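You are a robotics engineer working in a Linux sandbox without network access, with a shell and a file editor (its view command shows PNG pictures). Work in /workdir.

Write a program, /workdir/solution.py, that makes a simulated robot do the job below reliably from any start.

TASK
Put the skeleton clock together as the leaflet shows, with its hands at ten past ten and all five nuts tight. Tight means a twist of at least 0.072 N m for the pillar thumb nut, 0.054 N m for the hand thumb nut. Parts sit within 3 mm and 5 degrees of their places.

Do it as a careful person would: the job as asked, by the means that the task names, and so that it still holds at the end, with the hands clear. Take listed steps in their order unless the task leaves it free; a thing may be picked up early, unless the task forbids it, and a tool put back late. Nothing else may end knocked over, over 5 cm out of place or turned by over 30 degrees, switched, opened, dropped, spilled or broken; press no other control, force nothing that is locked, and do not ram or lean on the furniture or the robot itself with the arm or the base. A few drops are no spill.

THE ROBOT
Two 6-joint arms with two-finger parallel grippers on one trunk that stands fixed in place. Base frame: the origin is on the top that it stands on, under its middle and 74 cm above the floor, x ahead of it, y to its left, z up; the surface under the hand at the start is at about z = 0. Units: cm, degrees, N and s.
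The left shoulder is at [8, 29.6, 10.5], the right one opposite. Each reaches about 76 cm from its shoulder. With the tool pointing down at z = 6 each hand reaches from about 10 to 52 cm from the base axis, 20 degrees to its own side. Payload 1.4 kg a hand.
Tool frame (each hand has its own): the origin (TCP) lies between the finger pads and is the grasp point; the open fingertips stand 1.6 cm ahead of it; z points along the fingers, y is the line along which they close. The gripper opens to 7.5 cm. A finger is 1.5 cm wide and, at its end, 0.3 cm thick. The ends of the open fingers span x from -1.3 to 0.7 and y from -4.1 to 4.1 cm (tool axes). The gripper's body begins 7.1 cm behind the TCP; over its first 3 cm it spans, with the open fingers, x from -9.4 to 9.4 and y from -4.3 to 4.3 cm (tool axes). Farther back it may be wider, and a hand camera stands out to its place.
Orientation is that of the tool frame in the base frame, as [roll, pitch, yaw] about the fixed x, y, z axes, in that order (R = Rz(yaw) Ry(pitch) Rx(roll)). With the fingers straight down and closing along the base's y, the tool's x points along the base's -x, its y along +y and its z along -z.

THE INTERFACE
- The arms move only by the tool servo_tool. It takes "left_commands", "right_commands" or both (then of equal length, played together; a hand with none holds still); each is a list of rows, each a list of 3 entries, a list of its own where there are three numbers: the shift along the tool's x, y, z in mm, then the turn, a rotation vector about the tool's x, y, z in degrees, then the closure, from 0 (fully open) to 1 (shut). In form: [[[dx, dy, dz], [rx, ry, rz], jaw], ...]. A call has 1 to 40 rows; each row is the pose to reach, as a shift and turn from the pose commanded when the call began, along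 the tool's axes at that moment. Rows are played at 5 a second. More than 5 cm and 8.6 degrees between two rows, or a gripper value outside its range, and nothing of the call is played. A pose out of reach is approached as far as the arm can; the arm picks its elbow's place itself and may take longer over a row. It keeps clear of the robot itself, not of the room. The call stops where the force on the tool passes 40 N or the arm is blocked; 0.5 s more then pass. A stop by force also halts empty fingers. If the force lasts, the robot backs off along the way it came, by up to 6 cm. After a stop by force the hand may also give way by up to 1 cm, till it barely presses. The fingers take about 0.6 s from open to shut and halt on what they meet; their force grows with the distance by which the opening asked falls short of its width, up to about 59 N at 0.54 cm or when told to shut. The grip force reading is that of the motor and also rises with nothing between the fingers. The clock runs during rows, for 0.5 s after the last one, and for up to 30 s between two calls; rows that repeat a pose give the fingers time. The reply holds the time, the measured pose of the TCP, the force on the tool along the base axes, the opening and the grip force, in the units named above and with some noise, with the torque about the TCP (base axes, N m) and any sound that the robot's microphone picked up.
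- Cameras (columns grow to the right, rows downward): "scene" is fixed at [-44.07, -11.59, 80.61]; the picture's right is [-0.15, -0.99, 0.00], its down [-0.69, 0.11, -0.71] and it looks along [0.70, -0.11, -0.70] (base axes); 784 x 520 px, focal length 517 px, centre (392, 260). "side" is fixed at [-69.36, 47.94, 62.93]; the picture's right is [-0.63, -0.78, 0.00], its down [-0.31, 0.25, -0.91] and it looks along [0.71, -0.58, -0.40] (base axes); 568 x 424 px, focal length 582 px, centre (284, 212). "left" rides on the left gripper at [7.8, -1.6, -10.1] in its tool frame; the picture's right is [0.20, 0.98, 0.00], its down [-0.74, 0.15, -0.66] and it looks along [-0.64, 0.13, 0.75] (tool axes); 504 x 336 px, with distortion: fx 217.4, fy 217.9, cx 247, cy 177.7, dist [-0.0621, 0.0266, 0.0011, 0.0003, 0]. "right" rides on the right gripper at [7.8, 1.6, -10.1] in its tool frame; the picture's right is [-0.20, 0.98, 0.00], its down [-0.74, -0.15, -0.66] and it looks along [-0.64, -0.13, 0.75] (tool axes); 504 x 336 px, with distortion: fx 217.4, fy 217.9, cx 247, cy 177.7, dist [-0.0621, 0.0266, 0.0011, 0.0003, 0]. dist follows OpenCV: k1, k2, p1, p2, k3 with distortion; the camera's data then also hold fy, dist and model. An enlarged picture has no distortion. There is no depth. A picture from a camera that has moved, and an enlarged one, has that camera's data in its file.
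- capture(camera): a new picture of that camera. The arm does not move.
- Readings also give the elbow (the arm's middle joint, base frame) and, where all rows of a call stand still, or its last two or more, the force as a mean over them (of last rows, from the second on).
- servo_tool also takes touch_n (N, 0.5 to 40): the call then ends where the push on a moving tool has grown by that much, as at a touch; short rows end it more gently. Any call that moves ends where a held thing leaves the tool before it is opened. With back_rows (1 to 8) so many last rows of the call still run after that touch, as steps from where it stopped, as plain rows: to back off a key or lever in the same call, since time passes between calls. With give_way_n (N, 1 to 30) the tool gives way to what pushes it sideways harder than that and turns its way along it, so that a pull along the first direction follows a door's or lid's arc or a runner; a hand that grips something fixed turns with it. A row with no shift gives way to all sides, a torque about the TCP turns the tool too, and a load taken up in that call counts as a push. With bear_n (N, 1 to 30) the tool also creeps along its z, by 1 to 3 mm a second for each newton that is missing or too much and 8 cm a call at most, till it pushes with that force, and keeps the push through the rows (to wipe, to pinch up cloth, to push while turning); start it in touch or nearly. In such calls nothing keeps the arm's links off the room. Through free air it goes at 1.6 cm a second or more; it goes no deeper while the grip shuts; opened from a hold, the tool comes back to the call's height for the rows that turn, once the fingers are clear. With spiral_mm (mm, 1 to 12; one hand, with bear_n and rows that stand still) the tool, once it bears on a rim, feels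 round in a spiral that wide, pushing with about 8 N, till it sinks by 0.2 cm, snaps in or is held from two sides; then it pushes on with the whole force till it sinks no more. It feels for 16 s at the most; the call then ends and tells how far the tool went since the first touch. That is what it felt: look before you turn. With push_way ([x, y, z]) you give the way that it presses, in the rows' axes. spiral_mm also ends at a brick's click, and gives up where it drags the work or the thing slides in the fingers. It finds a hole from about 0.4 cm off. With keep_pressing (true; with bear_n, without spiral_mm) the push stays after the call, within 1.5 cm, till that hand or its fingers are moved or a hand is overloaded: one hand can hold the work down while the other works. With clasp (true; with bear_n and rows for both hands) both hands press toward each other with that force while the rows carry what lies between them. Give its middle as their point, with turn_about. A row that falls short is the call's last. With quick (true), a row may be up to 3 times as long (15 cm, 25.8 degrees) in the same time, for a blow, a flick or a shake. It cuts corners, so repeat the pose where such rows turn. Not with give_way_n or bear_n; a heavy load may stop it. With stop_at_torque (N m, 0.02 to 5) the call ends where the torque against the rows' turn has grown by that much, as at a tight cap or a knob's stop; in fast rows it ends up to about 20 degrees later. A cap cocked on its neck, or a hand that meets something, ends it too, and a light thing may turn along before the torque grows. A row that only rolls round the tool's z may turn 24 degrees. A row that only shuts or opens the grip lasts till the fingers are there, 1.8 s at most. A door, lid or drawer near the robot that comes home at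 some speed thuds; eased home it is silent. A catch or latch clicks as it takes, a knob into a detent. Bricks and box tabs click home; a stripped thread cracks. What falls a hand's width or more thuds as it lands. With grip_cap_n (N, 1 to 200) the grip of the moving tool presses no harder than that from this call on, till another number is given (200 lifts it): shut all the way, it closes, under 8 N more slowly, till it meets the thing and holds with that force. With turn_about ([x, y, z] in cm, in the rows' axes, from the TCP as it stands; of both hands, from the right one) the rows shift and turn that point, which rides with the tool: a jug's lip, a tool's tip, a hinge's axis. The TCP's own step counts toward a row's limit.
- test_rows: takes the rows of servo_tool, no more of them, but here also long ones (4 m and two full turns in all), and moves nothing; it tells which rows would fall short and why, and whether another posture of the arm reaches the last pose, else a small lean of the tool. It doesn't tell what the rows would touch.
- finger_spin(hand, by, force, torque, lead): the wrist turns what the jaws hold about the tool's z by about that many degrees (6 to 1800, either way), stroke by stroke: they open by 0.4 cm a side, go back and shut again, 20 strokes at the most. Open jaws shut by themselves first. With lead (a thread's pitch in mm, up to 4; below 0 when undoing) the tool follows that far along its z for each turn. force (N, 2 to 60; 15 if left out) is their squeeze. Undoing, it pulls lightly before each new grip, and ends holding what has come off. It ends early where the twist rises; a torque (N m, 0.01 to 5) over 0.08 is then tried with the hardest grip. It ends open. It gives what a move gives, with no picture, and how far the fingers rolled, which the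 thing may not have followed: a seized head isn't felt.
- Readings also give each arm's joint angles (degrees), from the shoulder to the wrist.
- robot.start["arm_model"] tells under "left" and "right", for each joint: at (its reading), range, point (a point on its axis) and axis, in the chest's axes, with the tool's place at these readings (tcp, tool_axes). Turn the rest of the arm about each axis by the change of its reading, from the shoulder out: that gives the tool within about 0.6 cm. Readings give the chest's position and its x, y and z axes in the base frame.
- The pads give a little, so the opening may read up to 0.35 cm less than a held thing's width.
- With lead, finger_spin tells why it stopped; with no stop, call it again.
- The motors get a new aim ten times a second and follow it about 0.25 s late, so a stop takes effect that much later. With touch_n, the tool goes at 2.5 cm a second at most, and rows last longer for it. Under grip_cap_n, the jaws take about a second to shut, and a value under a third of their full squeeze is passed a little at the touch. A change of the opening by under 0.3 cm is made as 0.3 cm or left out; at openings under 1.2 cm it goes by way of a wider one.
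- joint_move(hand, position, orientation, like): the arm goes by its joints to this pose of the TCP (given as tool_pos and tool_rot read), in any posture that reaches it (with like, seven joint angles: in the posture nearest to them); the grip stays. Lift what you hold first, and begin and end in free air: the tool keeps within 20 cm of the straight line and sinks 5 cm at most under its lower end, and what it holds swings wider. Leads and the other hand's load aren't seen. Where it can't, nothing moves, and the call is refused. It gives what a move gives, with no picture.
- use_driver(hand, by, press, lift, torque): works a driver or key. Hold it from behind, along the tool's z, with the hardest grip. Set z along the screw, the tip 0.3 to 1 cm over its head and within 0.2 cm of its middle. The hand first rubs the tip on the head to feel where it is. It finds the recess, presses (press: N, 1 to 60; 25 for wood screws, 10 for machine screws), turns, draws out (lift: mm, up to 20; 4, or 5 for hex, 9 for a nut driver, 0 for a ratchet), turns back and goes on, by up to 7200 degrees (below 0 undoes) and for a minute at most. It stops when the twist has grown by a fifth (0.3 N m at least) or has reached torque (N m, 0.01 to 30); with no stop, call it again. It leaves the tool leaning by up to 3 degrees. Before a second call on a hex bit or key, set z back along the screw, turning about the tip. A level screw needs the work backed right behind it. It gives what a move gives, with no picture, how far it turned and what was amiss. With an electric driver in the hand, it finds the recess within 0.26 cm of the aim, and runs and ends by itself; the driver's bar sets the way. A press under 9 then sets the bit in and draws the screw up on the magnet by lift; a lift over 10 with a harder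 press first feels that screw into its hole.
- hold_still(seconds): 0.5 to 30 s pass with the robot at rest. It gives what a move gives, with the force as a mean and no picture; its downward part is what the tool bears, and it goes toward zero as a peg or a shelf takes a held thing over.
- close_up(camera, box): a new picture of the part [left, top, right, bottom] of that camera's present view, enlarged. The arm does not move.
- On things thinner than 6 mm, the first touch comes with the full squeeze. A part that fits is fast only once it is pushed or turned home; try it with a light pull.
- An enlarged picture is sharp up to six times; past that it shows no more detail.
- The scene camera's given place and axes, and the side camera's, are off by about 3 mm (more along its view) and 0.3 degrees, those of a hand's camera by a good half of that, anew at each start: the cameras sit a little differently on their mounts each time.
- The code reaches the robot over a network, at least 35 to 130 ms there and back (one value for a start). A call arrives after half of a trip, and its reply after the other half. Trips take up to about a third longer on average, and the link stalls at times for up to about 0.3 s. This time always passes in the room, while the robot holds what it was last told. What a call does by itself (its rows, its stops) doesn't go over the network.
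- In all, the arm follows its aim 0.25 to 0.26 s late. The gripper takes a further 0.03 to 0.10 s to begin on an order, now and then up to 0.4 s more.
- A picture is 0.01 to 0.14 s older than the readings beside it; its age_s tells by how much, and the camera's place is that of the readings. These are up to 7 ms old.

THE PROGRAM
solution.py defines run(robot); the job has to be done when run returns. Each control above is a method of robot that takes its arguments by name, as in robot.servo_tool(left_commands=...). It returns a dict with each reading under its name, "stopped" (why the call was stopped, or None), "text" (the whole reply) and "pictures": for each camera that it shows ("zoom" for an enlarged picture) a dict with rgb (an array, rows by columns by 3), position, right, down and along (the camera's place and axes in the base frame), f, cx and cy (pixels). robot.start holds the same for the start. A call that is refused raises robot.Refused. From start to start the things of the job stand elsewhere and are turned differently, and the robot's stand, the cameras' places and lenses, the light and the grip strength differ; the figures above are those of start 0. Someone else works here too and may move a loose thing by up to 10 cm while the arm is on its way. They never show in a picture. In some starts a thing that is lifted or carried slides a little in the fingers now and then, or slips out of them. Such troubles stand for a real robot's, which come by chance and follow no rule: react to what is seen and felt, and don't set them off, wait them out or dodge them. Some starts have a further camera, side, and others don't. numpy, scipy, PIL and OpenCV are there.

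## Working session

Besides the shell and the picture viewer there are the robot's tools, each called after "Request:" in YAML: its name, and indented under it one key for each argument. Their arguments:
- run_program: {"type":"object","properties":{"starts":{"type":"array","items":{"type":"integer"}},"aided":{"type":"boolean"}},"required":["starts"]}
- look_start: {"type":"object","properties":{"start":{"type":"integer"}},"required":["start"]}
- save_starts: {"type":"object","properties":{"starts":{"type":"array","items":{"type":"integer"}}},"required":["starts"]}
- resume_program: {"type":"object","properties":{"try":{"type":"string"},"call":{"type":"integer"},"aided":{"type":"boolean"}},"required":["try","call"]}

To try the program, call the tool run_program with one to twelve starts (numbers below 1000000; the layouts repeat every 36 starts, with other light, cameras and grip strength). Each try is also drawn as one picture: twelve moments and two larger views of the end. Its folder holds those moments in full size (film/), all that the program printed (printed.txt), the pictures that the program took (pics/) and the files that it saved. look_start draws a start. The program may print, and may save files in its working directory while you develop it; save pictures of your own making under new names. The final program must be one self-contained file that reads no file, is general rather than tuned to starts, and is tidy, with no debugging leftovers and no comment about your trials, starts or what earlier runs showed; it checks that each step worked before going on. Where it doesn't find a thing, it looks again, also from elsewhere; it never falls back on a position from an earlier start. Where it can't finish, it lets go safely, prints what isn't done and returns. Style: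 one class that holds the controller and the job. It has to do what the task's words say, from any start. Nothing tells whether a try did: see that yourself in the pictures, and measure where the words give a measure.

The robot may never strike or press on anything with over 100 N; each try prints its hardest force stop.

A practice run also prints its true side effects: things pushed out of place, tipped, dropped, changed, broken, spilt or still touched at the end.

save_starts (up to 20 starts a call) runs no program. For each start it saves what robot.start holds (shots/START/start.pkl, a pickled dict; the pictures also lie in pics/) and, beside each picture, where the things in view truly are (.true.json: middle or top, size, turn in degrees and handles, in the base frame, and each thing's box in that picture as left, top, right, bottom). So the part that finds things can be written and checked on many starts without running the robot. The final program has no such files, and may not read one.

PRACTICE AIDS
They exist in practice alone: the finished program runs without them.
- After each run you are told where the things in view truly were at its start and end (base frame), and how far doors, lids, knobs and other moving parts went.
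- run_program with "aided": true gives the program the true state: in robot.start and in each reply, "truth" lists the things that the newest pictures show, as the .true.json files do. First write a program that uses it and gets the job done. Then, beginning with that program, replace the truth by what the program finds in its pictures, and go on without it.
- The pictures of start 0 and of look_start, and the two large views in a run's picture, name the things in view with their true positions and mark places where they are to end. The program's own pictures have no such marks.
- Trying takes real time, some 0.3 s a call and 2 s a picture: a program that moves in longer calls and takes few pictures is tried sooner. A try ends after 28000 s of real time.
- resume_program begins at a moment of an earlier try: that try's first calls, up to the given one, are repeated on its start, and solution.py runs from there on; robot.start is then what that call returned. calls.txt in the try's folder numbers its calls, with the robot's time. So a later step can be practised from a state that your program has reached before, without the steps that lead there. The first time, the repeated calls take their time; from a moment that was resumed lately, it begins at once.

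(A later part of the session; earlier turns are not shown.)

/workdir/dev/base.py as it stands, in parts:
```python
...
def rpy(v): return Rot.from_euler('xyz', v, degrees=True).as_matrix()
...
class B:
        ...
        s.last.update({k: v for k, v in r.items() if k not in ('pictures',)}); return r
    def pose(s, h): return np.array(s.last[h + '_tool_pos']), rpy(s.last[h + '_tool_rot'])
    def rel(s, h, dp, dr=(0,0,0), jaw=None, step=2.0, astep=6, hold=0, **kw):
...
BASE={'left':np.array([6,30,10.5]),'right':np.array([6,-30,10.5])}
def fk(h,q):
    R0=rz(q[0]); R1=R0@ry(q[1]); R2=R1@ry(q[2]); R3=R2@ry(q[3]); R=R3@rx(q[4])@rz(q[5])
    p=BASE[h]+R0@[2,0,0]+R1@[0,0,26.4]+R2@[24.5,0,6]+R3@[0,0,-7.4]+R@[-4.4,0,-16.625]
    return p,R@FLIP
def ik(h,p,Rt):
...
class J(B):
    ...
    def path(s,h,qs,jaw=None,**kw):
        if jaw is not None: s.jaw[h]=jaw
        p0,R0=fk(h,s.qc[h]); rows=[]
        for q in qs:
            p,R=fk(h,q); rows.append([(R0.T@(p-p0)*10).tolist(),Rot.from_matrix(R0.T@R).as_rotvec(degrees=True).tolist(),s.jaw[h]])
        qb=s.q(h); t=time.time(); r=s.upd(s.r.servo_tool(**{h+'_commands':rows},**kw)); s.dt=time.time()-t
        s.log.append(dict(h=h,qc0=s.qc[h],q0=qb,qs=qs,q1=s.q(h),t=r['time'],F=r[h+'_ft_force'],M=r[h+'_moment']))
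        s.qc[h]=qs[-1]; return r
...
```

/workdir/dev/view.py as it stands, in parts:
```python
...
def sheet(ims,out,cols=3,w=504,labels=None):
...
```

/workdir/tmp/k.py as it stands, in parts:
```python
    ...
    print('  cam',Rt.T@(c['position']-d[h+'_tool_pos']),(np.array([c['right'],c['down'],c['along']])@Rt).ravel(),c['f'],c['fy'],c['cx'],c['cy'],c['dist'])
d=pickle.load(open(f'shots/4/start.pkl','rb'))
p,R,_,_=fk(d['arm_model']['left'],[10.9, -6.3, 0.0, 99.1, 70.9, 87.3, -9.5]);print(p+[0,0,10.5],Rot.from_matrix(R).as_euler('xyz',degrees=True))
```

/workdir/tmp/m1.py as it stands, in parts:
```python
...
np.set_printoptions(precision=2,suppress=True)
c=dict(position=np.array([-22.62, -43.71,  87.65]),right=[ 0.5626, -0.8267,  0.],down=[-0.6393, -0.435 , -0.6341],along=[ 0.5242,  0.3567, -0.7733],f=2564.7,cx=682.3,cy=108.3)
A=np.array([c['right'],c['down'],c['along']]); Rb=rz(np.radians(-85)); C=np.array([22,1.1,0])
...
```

View /workdir/tmp/a.png

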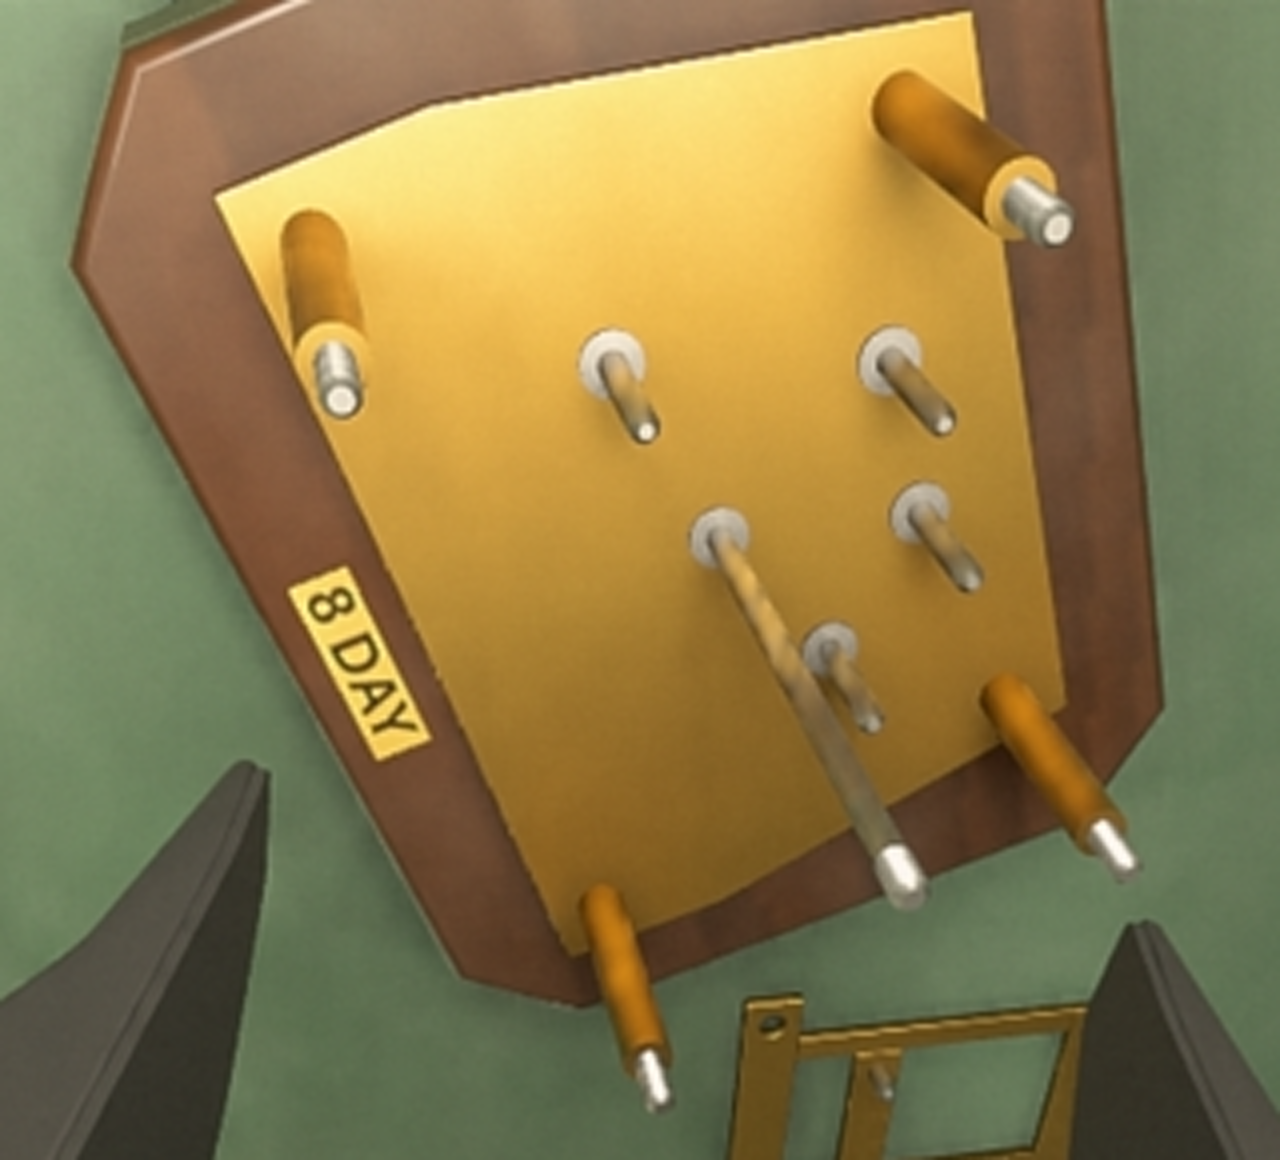

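```bash
mkdir -p /workdir/src; cd /workdir; cat > src/10_geom.py <<'E'
import cv2
import numpy as np
from scipy.spatial.transform import Rotation

UP = np.array([0.0, 0.0, 1.0])


# ---------------------------------------------------------------- rigid motions (cm, radians)

def unit(v):
    v = np.asarray(v, float)
    return v / max(np.linalg.norm(v), 1e-12)


def spin(vector):
    return cv2.Rodrigues(np.asarray(vector, float))[0]


def turn_of(matrix):
    return Rotation.from_matrix(matrix[:3, :3]).as_rotvec()


def rx(a):
    return spin([a, 0, 0])


def ry(a):
    return spin([0, a, 0])


def rz(a):
    return spin([0, 0, a])


def pose(place=(0, 0, 0), axes=None):
    t = np.eye(4)
    t[:3, 3] = place
    if axes is not None:
        t[:3, :3] = axes
    return t


def inverse(t):
    return pose(-t[:3, :3].T @ t[:3, 3], t[:3, :3].T)


def carry(t, points):
    return np.asarray(points, float) @ t[:3, :3].T + t[:3, 3]


def shifted(t, by):
    return pose(t[:3, 3] + by, t[:3, :3])


def nudged(t, step):
    """The pose shifted by step[:3] and turned about its own origin by step[3:], in outer axes."""
    return pose(t[:3, 3] + step[:3], spin(step[3:]) @ t[:3, :3])


def gap(a, b):
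    """The step that nudges pose a into pose b."""
    return np.concatenate([b[:3, 3] - a[:3, 3], turn_of(b[:3, :3] @ a[:3, :3].T)])


def swing(a, b):
    """The least turn that takes direction a to direction b."""
    axis = np.cross(a, b)
    return spin(unit(axis) * np.arctan2(np.linalg.norm(axis), np.dot(a, b)))


def wrap(a):
    return (a + np.pi) % (2 * np.pi) - np.pi


def heading(t):
    flat = swing(t[:3, 2], UP) @ t[:3, 0]
    return np.arctan2(flat[1], flat[0])


def lean(t):
    return np.degrees(np.arccos(np.clip(t[2, 2], -1, 1)))


def skew(v):
    return np.array([[0, -v[2], v[1]], [v[2], 0, -v[0]], [-v[1], v[0], 0]])
E
cat > src/20_vision.py <<'E'


# ---------------------------------------------------------------- pictures and edge models

class View:
    """An undistorted picture with its camera; `frame` has the columns right, down, along."""

    def __init__(self, picture, frame=None):
        self.rgb = picture["rgb"]
        self.f = picture["f"]
        self.centre = np.array([picture["cx"], picture["cy"]]) - 0.5
        axes = np.array([picture["right"], picture["down"], picture["along"]], float).T
        self.told = pose(picture["position"], Rotation.from_matrix(axes).as_matrix())
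        self.frame = self.told if frame is None else frame
        self.size = np.array(self.rgb.shape[1::-1])
        self.hidden = []
        self._tones = {}

    def project(self, points):
        local = carry(inverse(self.frame), points)
        depth = np.maximum(local[..., 2:], 0.1)
        return local[..., :2] / depth * self.f + self.centre

    def rays(self, pixels):
        flat = (np.asarray(pixels, float) - self.centre) / self.f
        return np.concatenate([flat, np.ones_like(flat[..., :1])], -1) @ self.frame[:3, :3].T

    def on_level(self, pixels, z=0.0):
        ray = self.rays(pixels)
        return self.frame[:3, 3] + ray * (z - self.frame[2, 3]) / np.minimum(ray[..., 2:], -1e-3)

    def scale(self, point):
        """Pixels to the cm at that point."""
        return self.f / max((point - self.frame[:3, 3]) @ self.frame[:3, 2], 1.0)

    def inside(self, pixels, border=3):
        return np.all((pixels > border) & (pixels < self.size - 1 - border), -1)

    def tones(self, blur=0.8):
        """Log brightness with stressed colour differences, which the light's strength hardly changes."""
        if blur not in self._tones:
            logs = np.log(cv2.GaussianBlur(self.rgb.astype(np.float32), (0, 0), blur) + 12)
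            mix = np.array([[0.33, 0.34, 0.33], [1.0, -1.0, 0.0], [0.35, 0.35, -0.7]], np.float32)
            self._tones[blur] = cv2.transform(logs, mix)
        return self._tones[blur]

    def sample(self, pixels, blur=0.8):
        grid = pixels.reshape(len(pixels), -1, 2).astype(np.float32)
        values = cv2.remap(self.tones(blur), grid, None, cv2.INTER_LINEAR, borderMode=cv2.BORDER_REPLICATE)
        return values.reshape(pixels.shape[:-1] + (3,))


class Solid:
    """A rigid thing made of upright tubes and convex slabs.

    A tube is (x, y, bottom, top, radius, bore, stuff, edges); `edges` names those that show in
    pictures: t(op rim), b(ottom rim), s(ides), h(ole), T and B for toothed rims.
    A slab is (corners counter-clockwise, bottom, top, stuff, edges).
    """

    def __init__(self, tubes=(), slabs=()):
        self.tubes = list(tubes)
        self.slabs = [(np.array(s[0], float),) + tuple(s[1:]) for s in slabs]
        self.round = np.array([t[:6] for t in self.tubes], float).reshape(-1, 6)
        corners = [(x + a * r, y + b * r, z) for x, y, lo, hi, r, _ in self.round
                   for z in (lo, hi) for a, b in ((1, 0), (0, 1), (-1, 0), (0, -1),
                                                  (.7, .7), (-.7, .7), (-.7, -.7), (.7, -.7))]
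        corners += [(x, y, z) for s in self.slabs for x, y in s[0] for z in s[1:3]]
        self.corners = np.array(corners)
        self.middle = (self.corners.min(0) + self.corners.max(0)) / 2
        self.radius = np.linalg.norm(self.corners - self.middle, axis=1).max()

    def outline(self, eye, spacing):
        """Edge points, their directions and their sharpness, for an eye in the solid's own frame."""
        points, ways, sharp = [], [], []

        def line(a, b, weight=1.0):
            length = np.linalg.norm(b - a)
            n = int(round(length / spacing))
            if n:
                points.append(a + np.outer((np.arange(n) + 0.5) / n, b - a))
                ways.append(np.tile((b - a) / length, (n, 1)))
                sharp.append(np.full(n, weight))

        def circle(x, y, z, r, weight=1.0):
            n = max(int(2 * np.pi * r / spacing), 6)
            c, s = np.cos(np.arange(n) * 2 * np.pi / n), np.sin(np.arange(n) * 2 * np.pi / n)
            points.append(np.stack([x + r * c, y + r * s, np.full(n, z)], 1))
            ways.append(np.stack([-s, c, np.zeros(n)], 1))
            sharp.append(np.full(n, weight))

        for x, y, lo, hi, r, bore, _, edges in self.tubes:
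            for letter, z in (("t", hi), ("b", lo)):
                if letter in edges.lower():
                    circle(x, y, z, r, 1.0 if letter in edges else 0.3)
                if "h" in edges and (letter == "t" or eye[2] < lo or hi - lo < bore):
                    circle(x, y, z, bore)
            away = np.hypot(eye[0] - x, eye[1] - y)
            if "s" in edges and away > r:
                for side in (-1, 1):
                    a = np.arctan2(eye[1] - y, eye[0] - x) + side * np.arccos(r / away)
                    foot = np.array([x + r * np.cos(a), y + r * np.sin(a), lo])
                    line(foot, foot + UP * (hi - lo))
        for corners, lo, hi, _, edges in self.slabs:
            for a, b in zip(corners, np.roll(corners, -1, 0)):
                for letter, z in (("t", hi), ("b", lo)):
                    if letter in edges.lower():
                        line(np.append(a, z), np.append(b, z), 1.0 if letter in edges else 0.3)
        return np.vstack(points), np.vstack(ways), np.concatenate(sharp)

    def hides(self, points, eye, slack=0.012):
        """Which points lie behind or inside the solid, seen from the eye (all in its own frame)."""
        ray = eye - points
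        rise = np.where(np.abs(ray[:, 2]) < 1e-9, 1e-9, ray[:, 2])[:, None]

        def between(lo, hi):
            a, b = (lo + slack - points[:, 2:]) / rise, (hi - slack - points[:, 2:]) / rise
            return np.maximum(np.minimum(a, b), 0), np.minimum(np.maximum(a, b), 1)

        x, y, lo, hi, r, bore = self.round.T
        first, last = between(lo, hi)
        dx, dy = points[:, :1] - x, points[:, 1:2] - y
        aa = (ray[:, :1] ** 2 + ray[:, 1:2] ** 2) + 1e-12
        ab, bb = dx * ray[:, :1] + dy * ray[:, 1:2], dx * dx + dy * dy

        def off(t):
            return (aa * t + 2 * ab) * t + bb

        hit = ((first < last) & (off(np.clip(-ab / aa, first, last)) < (r - slack) ** 2)
               & (np.maximum(off(first), off(last)) > (bore + slack) ** 2)).any(1)
        for corners, lo, hi, _, _ in self.slabs:
            first, last = between(lo, hi)
            side = np.roll(corners, -1, 0) - corners
            out = side[:, ::-1] * [1, -1] / np.linalg.norm(side, axis=1)[:, None]
            room = (corners * out).sum(1) - slack - points[:, :2] @ out.T
            speed = ray[:, :2] @ out.T
            t = room / np.where(np.abs(speed) < 1e-9, 1e-9, speed)
            first = np.maximum(first[:, 0], np.where(speed < 0, t, 0).max(1))
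            hit |= first < np.minimum(last[:, 0], np.where(speed >= 0, t, 1).min(1))
        return hit


def visible_edges(view, solid, at, most=500):
    """Edge points of the solid at pose `at` that the view can see: points, pixels, normals, sharpness."""
    eye = carry(inverse(at), view.frame[:3, 3])
    spacing = max(3.0 / view.scale(carry(at, solid.middle)), solid.radius / 80)
    points, ways, sharp = solid.outline(eye, spacing)
    world = carry(at, points)
    keep = np.flatnonzero(view.inside(view.project(world)) & ((world - view.frame[:3, 3]) @ view.frame[:3, 2] > 2))
    if len(keep) > 2 * most:
        keep = keep[np.linspace(0, len(keep) - 1, 2 * most).astype(int)]
    keep = keep[~solid.hides(points[keep], eye)]
    for other, place in view.hidden:
        if other is not solid or np.abs(place - at).max() > 1.0:
            back = inverse(place)
            keep = keep[~other.hides(carry(back, world[keep]), carry(back, view.frame[:3, 3]))]
    pixels = view.project(world[keep])
    way = view.project(world[keep] + 0.01 * ways[keep] @ at[:3, :3].T) - pixels
    way /= np.maximum(np.linalg.norm(way, axis=1), 1e-9)[:, None]
    return points[keep], pixels, way[:, ::-1] * [1, -1], sharp[keep]


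def edge_peaks(view, pixels, normals, reach, blur=0.8):
    """Where along each normal the picture has edges of the same direction, and how clear they are."""
    steps = np.arange(-reach - 2, reach + 3)
    across = np.array([-1.5, 0, 1.5]) * max(blur, 1)
    along = normals[:, ::-1] * [1, -1]
    grid = (pixels[:, None, None] + steps[:, None, None] * normals[:, None, None]
            + across[:, None] * along[:, None, None])
    tones = view.sample(grid, blur)
    middle = tones.mean(2)
    rise = np.linalg.norm(middle[:, 2:] - middle[:, :-2], axis=2) / 2
    askew = np.linalg.norm(tones[:, 1:-1, 2] - tones[:, 1:-1, 0], axis=2) / (2 * across[2])
    a, b, c = rise[:, :-2], rise[:, 1:-1], rise[:, 2:]
    place = steps[2:-2] + np.clip(0.5 * (a - c) / np.minimum(a - 2 * b + c, -1e-9), -0.5, 0.5)
    power = np.maximum(b - 1.5 * askew[:, 1:-1], 0) * max(blur, 1)
    clear = np.where((b > a) & (b >= c), power ** 2 / (power ** 2 + 0.03 ** 2), 0)
    return place, clear


def fit(views, solid, start, spread, reach=0.3, mean=None):
    """Fit the solid's edges to the views.

    `spread` is the 6 x 6 covariance of the pose round `mean`; `reach` (cm) is how far off the edges
    of `start` may lie. Returns the pose, its covariance and the share of edges that were found.
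    """
    mean = start if mean is None else mean
    prior = np.linalg.inv(spread)
    at, known, found = start, prior, 0.0
    finest = min(0.7 / v.scale(carry(start, solid.middle)) for v in views)
    stages = [reach / 2]
    while stages[-1] > 1.3 * finest:
        stages.append(max(stages[-1] / 2.2, finest))
    for width in stages + stages[-1:]:
        lines = []
        for view in views:
            points, pixels, normals, sharp = visible_edges(view, solid, at)
            if len(points) > 5:
                scale = view.scale(carry(at, solid.middle))
                sigma = np.maximum(width * scale, np.where(sharp < 1, max(0.05 * scale, 0.7), 0.7))
                blur = 0.8 if width * scale < 5 else 1.6
                place, clear = edge_peaks(view, pixels, normals, int(2.5 * sigma.max()) + 1, blur)
                lines.append((view, points, pixels, normals, sharp, sigma, place, clear))
        if not lines:
            return start, spread, 0.0
        for _ in range(4):
            known, pull, hits, total = prior.copy(), prior @ gap(at, mean), 0.0, 0.0
            for view, points, pixels, normals, sharp, sigma, place, clear in lines:
                world = carry(at, points)
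                now = view.project(world)
                miss = place - ((now - pixels) * normals).sum(1)[:, None]
                likely = clear * np.exp(-0.5 * (miss / sigma[:, None]) ** 2)
                weight = likely.sum(1)
                error = (likely * miss).sum(1) / (weight + 1e-9)
                depth = (world - view.frame[:3, 3]) @ view.frame[:3, 2]
                slope = np.column_stack([normals * view.f, -((now - view.centre) * normals).sum(1)])
                slope = slope / depth[:, None] @ view.frame[:3, :3].T
                slope = np.hstack([slope, np.cross(world - at[:3, 3], slope)])
                trust = sharp * weight / (weight + 0.25) / sigma ** 2 / 4
                known += slope.T @ (slope * trust[:, None])
                pull += slope.T @ (trust * error)
                hits += (sharp * (clear * np.exp(-0.5 * (miss / (1.6 * sigma[:, None])) ** 2)).max(1)).sum()
                total += sharp.sum()
            at, found = nudged(at, np.linalg.solve(known, pull)), hits / total
    return at, np.linalg.inv(known), found


def edge_maps(view, shrink):
    """How clearly each pixel of the shrunk picture lies near an edge, for eight directions."""
    tones = cv2.resize(view.tones(), None, fx=1 / shrink, fy=1 / shrink, interpolation=cv2.INTER_AREA)
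    gx, gy = cv2.Sobel(tones, -1, 1, 0) / 8, cv2.Sobel(tones, -1, 0, 1) / 8
    xx, yy, xy = (gx * gx).sum(2), (gy * gy).sum(2), (gx * gy).sum(2)
    power = xx + yy
    maps = []
    for a in np.arange(8) * np.pi / 8:
        match = ((xx - yy) * np.cos(2 * a) + 2 * xy * np.sin(2 * a)) / (power + 0.03 ** 2)
        maps.append(cv2.GaussianBlur(np.where(match > 0, match ** 3, 0.3 * match).astype(np.float32), (0, 0), 0.9))
    return maps


def slide(view, solid, guesses, reach, keep=3, grain=0.12):
    """Slide each guess across the picture by up to `reach` cm; the best (score, pose), best first."""
    middle = carry(guesses[0], solid.middle)
    shrink = max(1.0, grain * view.scale(middle))
    span = int(reach * view.scale(middle) / shrink) + 1
    maps = [np.pad(m, span + 2) for m in edge_maps(view, shrink)]
    found = []
    for guess in guesses:
        _, pixels, normals, sharp = visible_edges(view, solid, guess, most=200)
        if len(pixels) < 8:
            continue
        cells = np.round((pixels + 0.5) / shrink - 0.5).astype(int) + 2
        kinds = np.round(np.arctan2(normals[:, 1], normals[:, 0]) / (np.pi / 8)).astype(int) % 8
        score = np.zeros((2 * span + 1, 2 * span + 1), np.float32)
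        for (u, v), kind in zip(cells, kinds):
            score += maps[kind][v:v + 2 * span + 1, u:u + 2 * span + 1]
        score /= len(cells)
        rows, columns = np.nonzero(score >= cv2.dilate(score, np.ones((5, 5))))
        centre = carry(guess, solid.middle)
        for i in np.argsort(-score[rows, columns])[:keep]:
            pixel = view.project(centre) + (np.array([columns[i], rows[i]]) - span) * shrink
            moved = view.frame[:3, 3] + view.rays(pixel) * ((centre - view.frame[:3, 3]) @ view.frame[:3, 2])
            found.append((float(score[rows[i], columns[i]]), shifted(guess, moved - centre)))
    return sorted(found, key=lambda f: -f[0])[:keep]


def loose(across, height=None, tilt=0.0, turn=None):
    """A pose covariance from deviations in cm and degrees."""
    height, turn = across if height is None else height, tilt if turn is None else turn
    return np.diag(np.maximum([across, across, height, *np.radians([tilt, tilt, turn])], 1e-4) ** 2)
E
cat > dev/lib.py <<'E'
import glob,pickle,sys,json,time
for _f in sorted(glob.glob('/workdir/src/*.py')): exec(compile(open(_f).read(),_f,'exec'))
sys.path.insert(0,'/workdir/dev'); from view import sheet
np.set_printoptions(precision=3,suppress=True,linewidth=170)
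def load(f):
    if f.endswith('.pkl'): return pickle.load(open(f,'rb'))
    p=json.load(open(f[:-4]+'.json')); p['rgb']=np.ascontiguousarray(cv2.imread(f)[:,:,::-1]); return p
def draw(view,items,k=2,gain=1.0,crop=False):
    im=cv2.resize(np.clip(view.rgb*float(gain),0,255).astype(np.uint8),None,fx=k,fy=k,interpolation=cv2.INTER_CUBIC); al=[]
    for solid,at,*col in items:
        _,px,n,sh=visible_edges(view,solid,at,most=3000); al.append(px)
        for (u,v),s in zip((px+.5)*k-.5,sh): cv2.circle(im,(int(u*16),int(v*16)),12,col[0] if col else ((255,0,255) if s==1 else (0,255,255)),-1,cv2.LINE_AA,4)
    if crop and len(np.vstack(al)):
        al=np.vstack(al)*k; a=np.maximum(al.min(0)-25,0).astype(int); b=(al.max(0)+25).astype(int); im=im[a[1]:b[1],a[0]:b[0]]
    return im
def save(im,f='/workdir/tmp/a.png'): cv2.imwrite(f,im[:,:,::-1])
def refine_dims(build,params,obs,free,iters=4,spread=None):
    """obs: list of [view,pose,cov]; bundle adjustment of named params."""
    for it in range(iters):
        S=build(params); H=np.eye(len(free))/0.2**2; g=np.zeros(len(free)); sc=[]
        Ss=[build({**params,k:params[k]+1e-4}) for k in free]
        for o in obs:
            view,at,cov=o[:3]
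            at,_,s=fit([view],S,at,cov,reach=3/view.scale(at[:3,3]),mean=o[3] if len(o)>3 else None); o[1]=at; sc.append(s)
            eye=carry(inverse(at),view.frame[:3,3]); sp=max(3.0/view.scale(carry(at,S.middle)),S.radius/80)
            allp=S.outline(eye,sp)[0]; pts,px,n,sh=visible_edges(view,S,at,most=10000)
            from scipy.spatial import cKDTree
            idx=cKDTree(allp).query(pts)[1]
            pl,cl=edge_peaks(view,px,n,8); sig=np.where(sh<1,max(.05*view.scale(at[:3,3]),1),2.0 if it<iters/2 else 1.0)
            lk=cl*np.exp(-.5*(pl/sig[:,None])**2); w=lk.sum(1); e=(lk*pl).sum(1)/(w+1e-9); w=sh*w/(w+.25)/sig**2
            Jp=[]
            for S2 in Ss:
                p2=S2.outline(eye,sp)[0]
                Jp.append(((view.project(carry(at,p2[idx]))-px)*n).sum(1)/1e-4 if len(p2)==len(allp) else np.zeros(len(px)))
            Jp=np.array(Jp).T
            Jx=np.array([((view.project(carry(nudged(at,np.eye(6)[i]*1e-4),pts))-px)*n).sum(1)/1e-4 for i in range(6)]).T
            Hxx=Jx.T@(Jx*w[:,None])+np.linalg.inv(cov); Hxp=Jx.T@(Jp*w[:,None]); K=np.linalg.solve(Hxx,Hxp)
            gx=Jx.T@(w*e)+(np.linalg.inv(cov)@gap(at,o[3]) if len(o)>3 else 0)
            H+=Jp.T@(Jp*w[:,None])-Hxp.T@K; g+=Jp.T@(w*e)-K.T@gx
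        d=np.linalg.solve(H,g)
        for k,x in zip(free,d): params[k]+=x
        print('it',it,'score',np.mean(sc).round(3),'max step',np.abs(d).max().round(3))
    sd=np.sqrt(np.diag(np.linalg.inv(H)))
    print(', '.join(f'{k}={params[k]:.3f}'+(f'(±{s:.2f})' if s>.015 else '') for k,s in zip(free,sd)))
    return params
E
cat > tmp/m2.py <<'E'
exec(open('/workdir/dev/lib.py').read())
P=dict(bx=9,by=7.5,bc=2,bz=1.8,pz=2.0,px0=7.2,py0=-5,px1=7.3,py1=-1.7,px2=5.9,py2=5.5,fx=6.27,fy=-4.15,gx=5.06,gy=4.35,pr=.45,ph=6.9,sr=.25,sh=7.75,
 ax=-3.27,ay=-.62,cx=0,cy=.1,nx=-1.75,ny=3.45,ex=.85,ey=3.5,kx=2.7,ky=1.45,r=.2,h=4.5,ch=12.2,wr=.5,wz=2.05,lx=1.7,ly0=-6.85,ly1=-5.8)
def board(p):
    g=type('P',(),p)
    T=[]
    for x,y in((g.fx,g.fy),(-g.fx,g.fy),(g.gx,g.gy),(-g.gx,g.gy)):
        T+=[(x,y,g.pz,g.ph,g.pr,0,'brass','tbs'),(x,y,g.ph,g.sh,g.sr,0,'steel','tbs')]
    for x,y,h in((g.ax,g.ay,g.h),(g.cx,g.cy,g.ch),(g.nx,g.ny,g.h),(g.ex,g.ey,g.h),(g.kx,g.ky,g.h)):
        T+=[(x,y,g.pz,g.wz,g.wr,0,'steel','t'),(x,y,g.wz,h,g.r,0,'steel','tbs')]
    a,b,c=g.bx,g.by,g.bc
    S=[([(a,b-c),(a-c,b),(c-a,b),(-a,b-c),(-a,c-b),(c-a,-b),(a-c,-b),(a,c-b)],0,g.bz,'wood','tB'),
       ([(g.px0,g.py0),(g.px1,g.py1),(g.px2,g.py2),(-g.px2,g.py2),(-g.px1,g.py1),(-g.px0,g.py0)],g.bz,g.pz,'brass','t'),
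       ([(-g.lx,g.ly0),(g.lx,g.ly0),(g.lx,g.ly1),(-g.lx,g.ly1)],g.bz,g.bz+.02,'brass','t')]
    return Solid(T,S)
if __name__=='__main__':
  S=board(P); T0=pose([22,1.1,0],rz(np.radians(-85)))
  obs=[]; names=[]
  for f in sorted(glob.glob('/workdir/runs/006_start4/[lr]*_[01]?.pkl')):
    v=View(load(f)); t=time.time()
    c=slide(v,S,[nudged(T0,[0,0,0,0,0,a]) for a in (-.07,0,.07)],3.5,grain=.2)
    best=max((fit([v],S,g,loose(2,2,6),reach=.8) for s,g in c),key=lambda r:r[2])
    print(f[-12:],round(c[0][0],2),round(best[2],2),gap(T0,best[0])*[1,1,1,57.3,57.3,57.3],round(time.time()-t,2))
    obs.append([v,best[0],loose(2,2,6)]); names.append(f)
  refine_dims(board,P,obs,[k for k in P if k not in('bx','by','bz')],iters=6)
  pickle.dump((P,names,[o[1] for o in obs]),open('/workdir/tmp/board.pkl','wb'))
  sheet([draw(obs[i][0],[(board(P),obs[i][1])]) for i in (0,4,18,21)],'/workdir/tmp/a.png',2,1008)
E
python3 tmp/m2.py
```

```text
/left_00.pkl 0.36 0.63 [ 0.563  2.228 -0.392  2.811  2.227  0.041] 0.13
/left_01.pkl 0.3 0.63 [-0.004  1.95  -0.366  2.82   2.861  0.091] 0.13
/left_02.pkl 0.31 0.63 [ 0.521  2.127 -0.369  2.977  2.192  0.017] 0.13
/left_03.pkl 0.28 0.64 [-0.439  1.597 -0.248  2.444  2.925 -0.196] 0.13
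/left_04.pkl 0.26 0.61 [ 0.684  2.075 -0.436  3.099  1.742 -0.106] 0.13
/left_05.pkl 0.3 0.61 [ 0.098  1.863 -0.431  2.828  2.71   0.378] 0.13
/left_06.pkl 0.31 0.58 [ 0.482  1.998 -0.511  3.175  1.923 -0.078] 0.13
/left_07.pkl 0.33 0.62 [ 0.543  2.111 -0.444  3.393  2.329  0.049] 0.13
/left_08.pkl 0.3 0.61 [-0.127  1.86  -0.403  2.756  2.903  0.034] 0.13
/left_09.pkl 0.3 0.6 [-0.118  1.866 -0.247  3.371  1.725 -0.255] 0.13
/left_10.pkl 0.3 0.62 [ 0.445  2.039 -0.479  3.199  2.432  0.182] 0.13
/left_11.pkl 0.38 0.63 [ 0.847  2.28  -0.288  2.966  1.932 -0.049] 0.13
/left_12.pkl 0.25 0.6 [ 0.879  2.069 -0.531  2.988  1.531  0.175] 0.13
/left_13.pkl 0.28 0.59 [-0.099  1.856 -0.47   3.075  2.031 -0.078] 0.13
/left_14.pkl 0.3 0.62 [-0.032  1.789 -0.476  2.642  2.849  0.385] 0.13
/left_15.pkl 0.29 0.61 [ 0.42   1.991 -0.538  3.054  1.879 -0.153] 0.13
right_00.pkl 0.37 0.71 [-0.531  0.144  0.372  1.128  1.727  2.118] 0.13
right_01.pkl 0.45 0.65 [-0.529 -0.008  0.186  0.073  2.127  2.443] 0.14
right_02.pkl 0.41 0.63 [-0.628 -0.182  0.008  0.15   2.444  2.048] 0.13
right_03.pkl 0.44 0.62 [-0.771  0.056 -0.106  0.564  2.398  2.185] 0.13
right_04.pkl 0.45 0.63 [-0.643  0.002  0.129  0.661  2.017  1.964] 0.13
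right_05.pkl 0.42 0.68 [-0.511  0.046  0.284  0.772  2.187  2.   ] 0.14
right_06.pkl 0.46 0.63 [-0.625  0.298  0.31   1.469  1.909  2.093] 0.13
right_07.pkl 0.47 0.63 [-0.693  0.254  0.255  1.375  1.751  2.423] 0.13
right_08.pkl 0.42 0.68 [-0.528 -0.073  0.196  0.037  2.267  2.182] 0.14
right_09.pkl 0.45 0.64 [-0.531 -0.068  0.231 -0.266  2.481  2.317] 0.14
right_10.pkl 0.45 0.64 [-0.655 -0.053 -0.062  0.559  2.499  2.149] 0.13
right_11.pkl 0.45 0.65 [-0.498 -0.065  0.115  0.22   2.291  1.916] 0.13
right_12.pkl 0.45 0.63 [-0.617  0.069 -0.072  0.674  2.187  2.267] 0.13
right_13.pkl 0.44 0.64 [-0.763 -0.011 -0.101  0.715  2.413  1.947] 0.13
right_14.pkl 0.43 0.65 [-0.749  0.044 -0.1    0.815  2.404  1.951] 0.13
right_15.pkl 0.45 0.68 [-0.534  0.18   0.351  1.015  1.971  1.95 ] 0.14
it 0 score 0.657 max step 0.205
it 1 score 0.769 max step 0.105
it 2 score 0.773 max step 0.055
it 3 score 0.772 max step 0.05
it 4 score 0.784 max step 0.02
it 5 score 0.785 max step 0.014
bc=1.904, pz=2.078, px0=7.358, py0=-5.265, px1=7.363, py1=-2.031(±0.03), px2=5.928, py2=5.527, fx=6.359, fy=-4.265, gx=5.121, gy=4.328, pr=0.427, ph=6.786, sr=0.211, sh=8.030, ax=-3.306, ay=-0.786, cx=-0.019, cy=0.045, nx=-1.751, ny=3.432, ex=0.903, ey=3.442, kx=2.770, ky=1.366, r=0.198, h=4.824, ch=12.488, wr=0.519, wz=2.225, lx=1.759, ly0=-6.950, ly1=-5.889
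```

View /workdir/tmp/a.png

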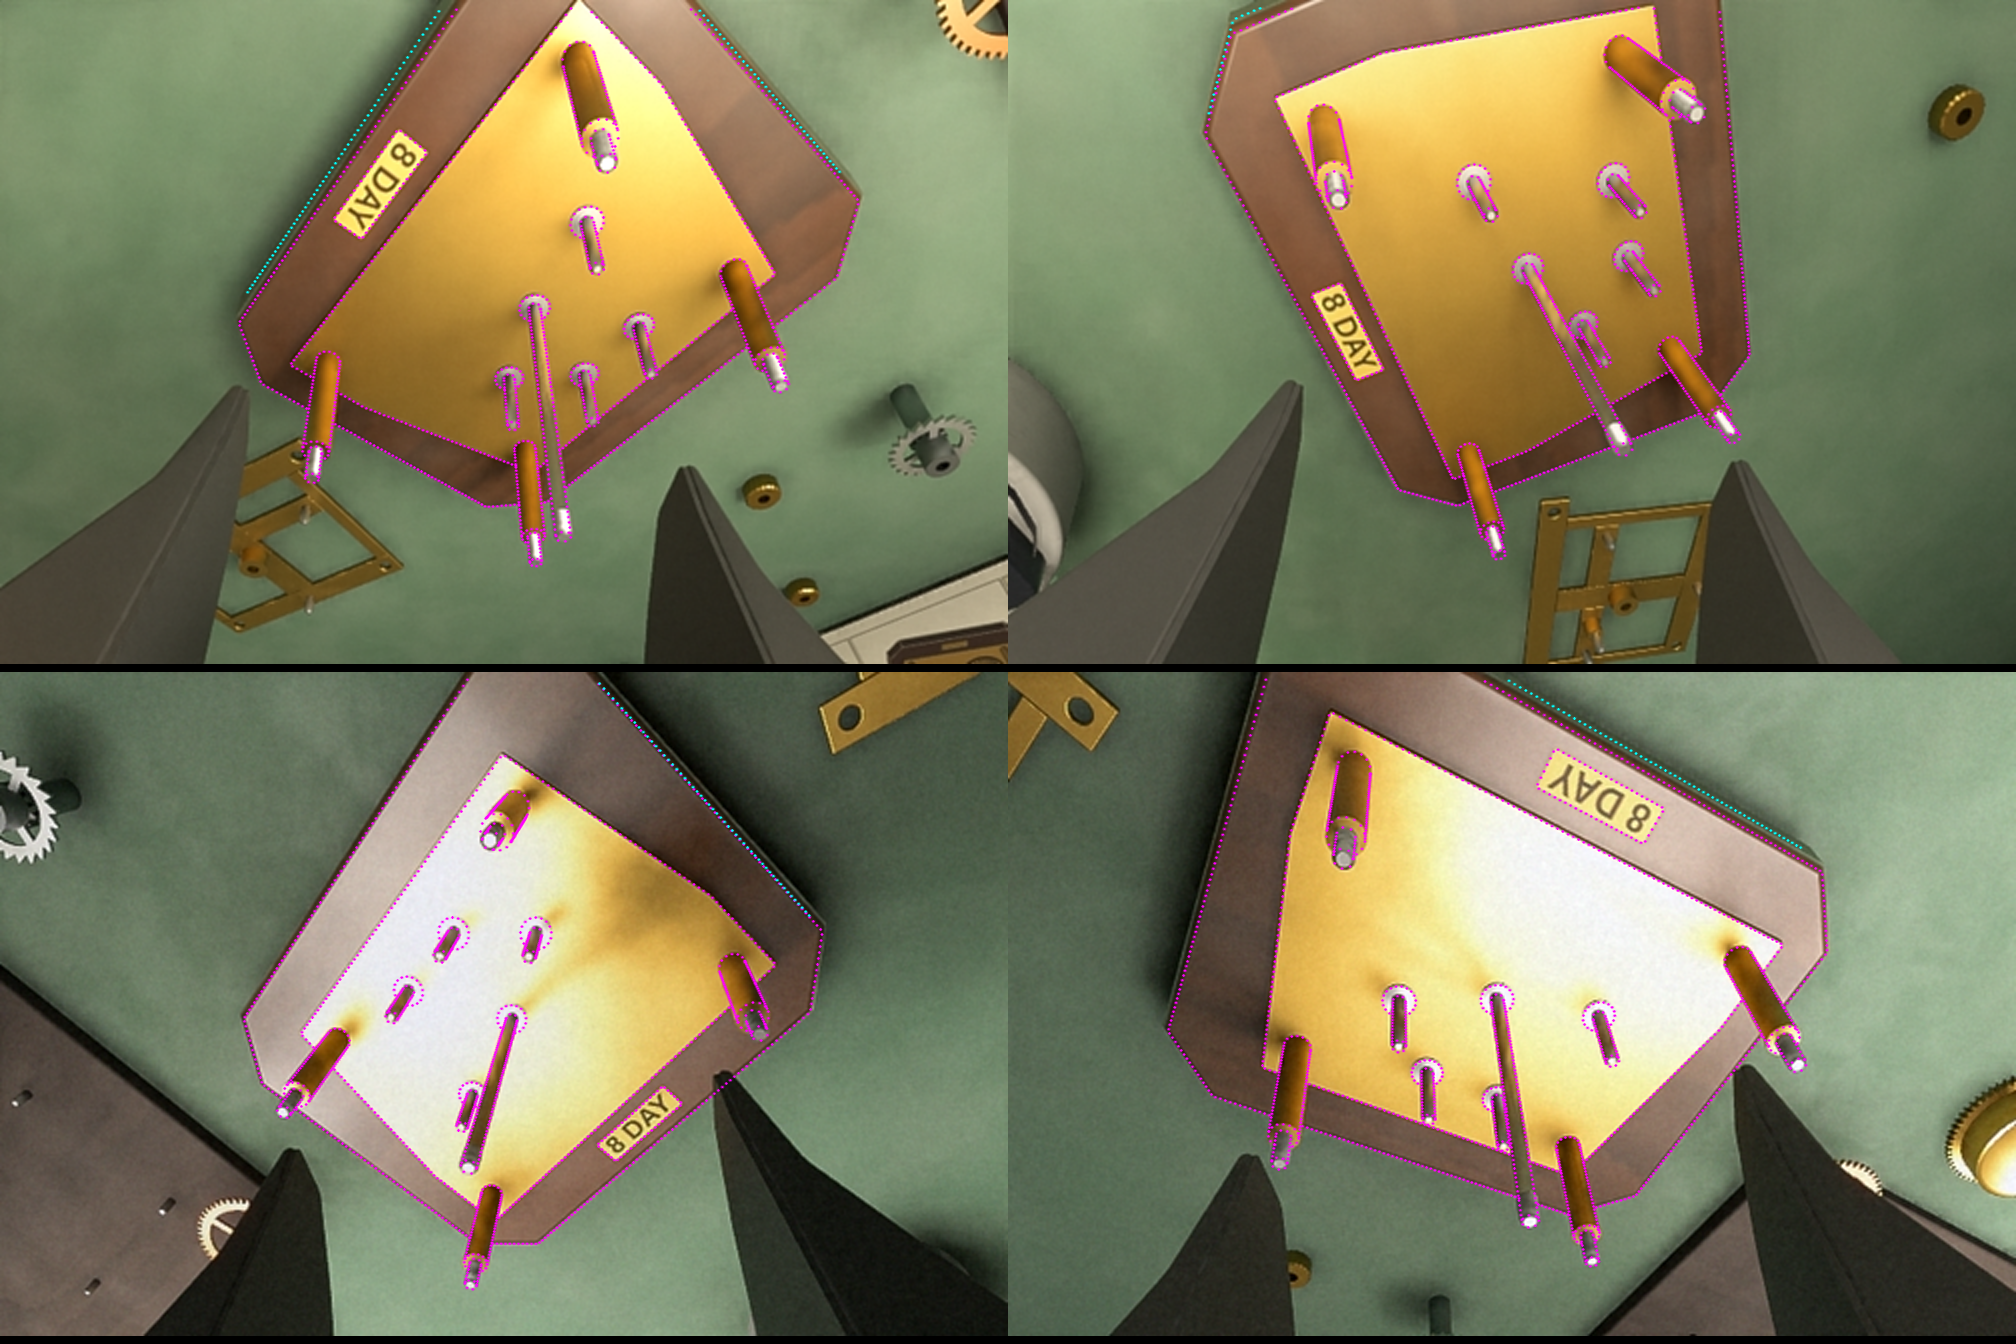

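```bash
cd /workdir; cat > tmp/m3.py <<'E'
__name__='x'
exec(open('/workdir/tmp/m2.py').read())
from scipy.optimize import least_squares
P,names,poses=pickle.load(open('tmp/board.pkl','rb'))
k=6.2/P['fx']; 
for key in P: P[key]*=k
dy=-(P['fy']+P['gy'])/2
obs=[]
for f,T in zip(names,poses):
    v=View(load(f)); T=T.copy(); T[:3,3]=v.frame[:3,3]+(T[:3,3]-v.frame[:3,3])*k; obs.append([v,T,loose(2,2,6)])
P['cy']=P['cx']=0
refine_dims(board,P,obs,[k for k in P if k not in('fx','cy','pz','cx')],iters=5)
pickle.dump((P,names,[o[1] for o in obs]),open('/workdir/tmp/board2.pkl','wb'))
E
python3 tmp/m3.py; cat > tmp/m4.py <<'E'
exec(open('/workdir/dev/lib.py').read())
ns={}; exec(open('/workdir/dev/base.py').read(),ns); fk,ik,rpy,BASE=ns['fk'],ns['ik'],ns['rpy'],ns['BASE']
from scipy.optimize import least_squares
P,names,poses=pickle.load(open('tmp/board2.pkl','rb'))
log=pickle.load(open('runs/006_start4/log.pkl','rb'))
st=pickle.load(open('shots/4/start.pkl','rb'))
D={'left':[],'right':[]}
for f,T in zip(names,poses):
    p=load(f); h=p['cam']; v=View(p); s=p['state']
    tool=pose(s[h+'_tool_pos'],rpy(s[h+'_tool_rot'])); mount=inverse(tool)@v.told
    L=[l for l in log if l['t']==s['time']][0]
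    D[h].append(dict(cam=v.told,mount=mount,rel=inverse(v.told)@T,sg=np.sign(L['q1']-L['q0'])))
for h in D:
    M=np.mean([d['mount'] for d in D[h]],0); M[:3,:3]=Rotation.from_matrix(M[:3,:3]).as_matrix(); print('mount sd',np.std([gap(M,d['mount']) for d in D[h]],0)*[1,1,1,57,57,57])
    for d in D[h]:
        t=d['cam']@inverse(M); d['q']=ik(h,t[:3,3],t[:3,:3]); d['M']=M
def res(x,use,show=False):
    B=pose([22+x[0],1.1+x[1],x[2]],rz(np.radians(-85+x[3]))); r=[]; pri=[x[0]/.05,x[1]/.05,x[2]/.3,x[3]/.4]
    for i,h in enumerate(D):
        y=x[4+i*24:4+(i+1)*24]; pri+=list(y[:6]/3)+list(y[6:9]/.17)+list(y[9:12]/.17)+list(y[12:18]/(1 if 'b' in use else 1e-4))+list(y[18:24]/(3 if 'g' in use else 1e-4))
        for d in D[h]:
            q=d['q']; p,R=fk(h,q); rad=np.hypot(*(p-BASE[h])[:2])
            g=np.array([0,(rad-30)/30,np.cos(q[1]+q[2])-1,np.sin(q[1]+q[2]+q[3]),np.sin(q[4]),0])
            qt=q+np.radians(y[:6]+y[12:18]*d['sg']+y[18:24]*g)
            C=pose(*fk(h,qt))@nudged(d['M'],y[6:12]*[1,1,1,.01745,.01745,.01745]); T=C@d['rel']
            e=gap(shifted(B,[0,0,5]),T@pose([0,0,5]))*[1,1,1,57.3,57.3,57.3]; r.append(e)
    if show: return np.array(r)
    return np.concatenate([(np.array(r)/[.03,.03,.03,.1,.1,.1]).ravel(),pri])
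for use in ('','g','b','bg'):
    s=least_squares(res,np.zeros(52),args=(use,)); r=res(s.x,use,True)
    print(repr(use),'rms',np.sqrt((r[:16]**2).mean(0)),np.sqrt((r[16:]**2).mean(0)),'board',s.x[:4])
    for i in range(2): print('   ',s.x[4+i*24:4+(i+1)*24].round(2))
E
python3 tmp/m4.py
```

```text
it 0 score 0.782 max step 0.052
it 1 score 0.78 max step 0.011
it 2 score 0.779 max step 0.007
it 3 score 0.777 max step 0.037
it 4 score 0.785 max step 0.013
bx=8.769, by=7.320, bc=1.855, bz=1.732, px0=7.177, py0=-5.163, px1=7.176, py1=-2.003(±0.03), px2=5.777, py2=5.362, fy=-4.193, gx=4.991, gy=4.184, pr=0.416, ph=6.629, sr=0.204, sh=7.841, ax=-3.229, ay=-0.798, nx=-1.711, ny=3.315, ex=0.877, ey=3.323, kx=2.697, ky=1.299, r=0.192, h=4.712, ch=12.189, wr=0.505, wz=2.174, lx=1.714, ly0=-6.805, ly1=-5.771
mount sd [0.027 0.039 0.016 0.084 0.071 0.124]
mount sd [0.014 0.047 0.014 0.068 0.057 0.16 ]
'' rms [0.055 0.051 0.04  0.273 0.224 0.188] [0.04  0.053 0.066 0.232 0.175 0.183] board [ 0.423 -0.06   0.575 -0.934]
    [-2.42 -0.84  2.99 -5.48  1.19  1.32 -0.08 -0.22 -1.11 -0.32 -0.08  0.05 -0.   -0.    0.   -0.   -0.   -0.    0.    0.   -0.   -0.   -0.   -0.  ]
    [ 1.09 -0.22  1.04 -1.53 -2.63 -3.85 -0.23 -0.01 -0.29 -0.05  0.35  0.01 -0.   -0.    0.   -0.   -0.   -0.    0.   -0.    0.    0.   -0.    0.  ]
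'g' rms [0.051 0.056 0.04  0.296 0.18  0.189] [0.038 0.054 0.066 0.242 0.158 0.183] board [ 0.405 -0.068  0.45  -0.912]
    [-2.51 -0.84  2.23 -4.87  1.21  1.43 -0.08 -0.21 -0.64 -0.34 -0.07  0.04 -0.   -0.    0.   -0.    0.   -0.   -0.    0.36 -2.66 -2.   -1.   -0.  ]
    [ 1.13 -0.32  1.32 -1.66 -2.65 -3.86 -0.23 -0.01 -0.23 -0.07  0.36  0.01 -0.   -0.    0.   -0.    0.   -0.   -0.   -0.1  -0.43  0.69 -0.23  0.  ]
'b' rms [0.052 0.043 0.039 0.267 0.135 0.098] [0.029 0.038 0.054 0.218 0.133 0.076] board [ 0.352 -0.067  0.632 -0.65 ]
    [-2.64 -0.65  2.65 -5.16  1.29  1.8  -0.04 -0.22 -1.1  -0.37 -0.17  0.04 -0.11 -0.29 -0.32 -0.29 -0.12 -0.15 -0.    0.   -0.    0.   -0.   -0.  ]
    [ 1.18 -0.22  0.81 -1.29 -2.64 -3.7  -0.19 -0.01 -0.23 -0.06  0.35  0.01 -0.1  -0.04  0.05  0.01 -0.04 -0.14  0.    0.    0.    0.   -0.    0.  ]
'bg' rms [0.05  0.041 0.04  0.278 0.132 0.097] [0.027 0.039 0.054 0.221 0.128 0.076] board [ 0.34  -0.054  0.49  -0.666]
    [-2.66 -0.69  2.54 -4.97  1.27  1.8  -0.05 -0.22 -0.87 -0.39 -0.14  0.04 -0.1  -0.29 -0.32 -0.29 -0.09 -0.15  0.    0.65 -2.43 -0.05 -0.71 -0.  ]
    [ 1.21 -0.27  1.2  -1.55 -2.65 -3.75 -0.19 -0.01 -0.24 -0.06  0.36  0.01 -0.1  -0.05  0.04  0.   -0.04 -0.13 -0.    0.31  0.67  0.81 -0.08  0.  ]
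```

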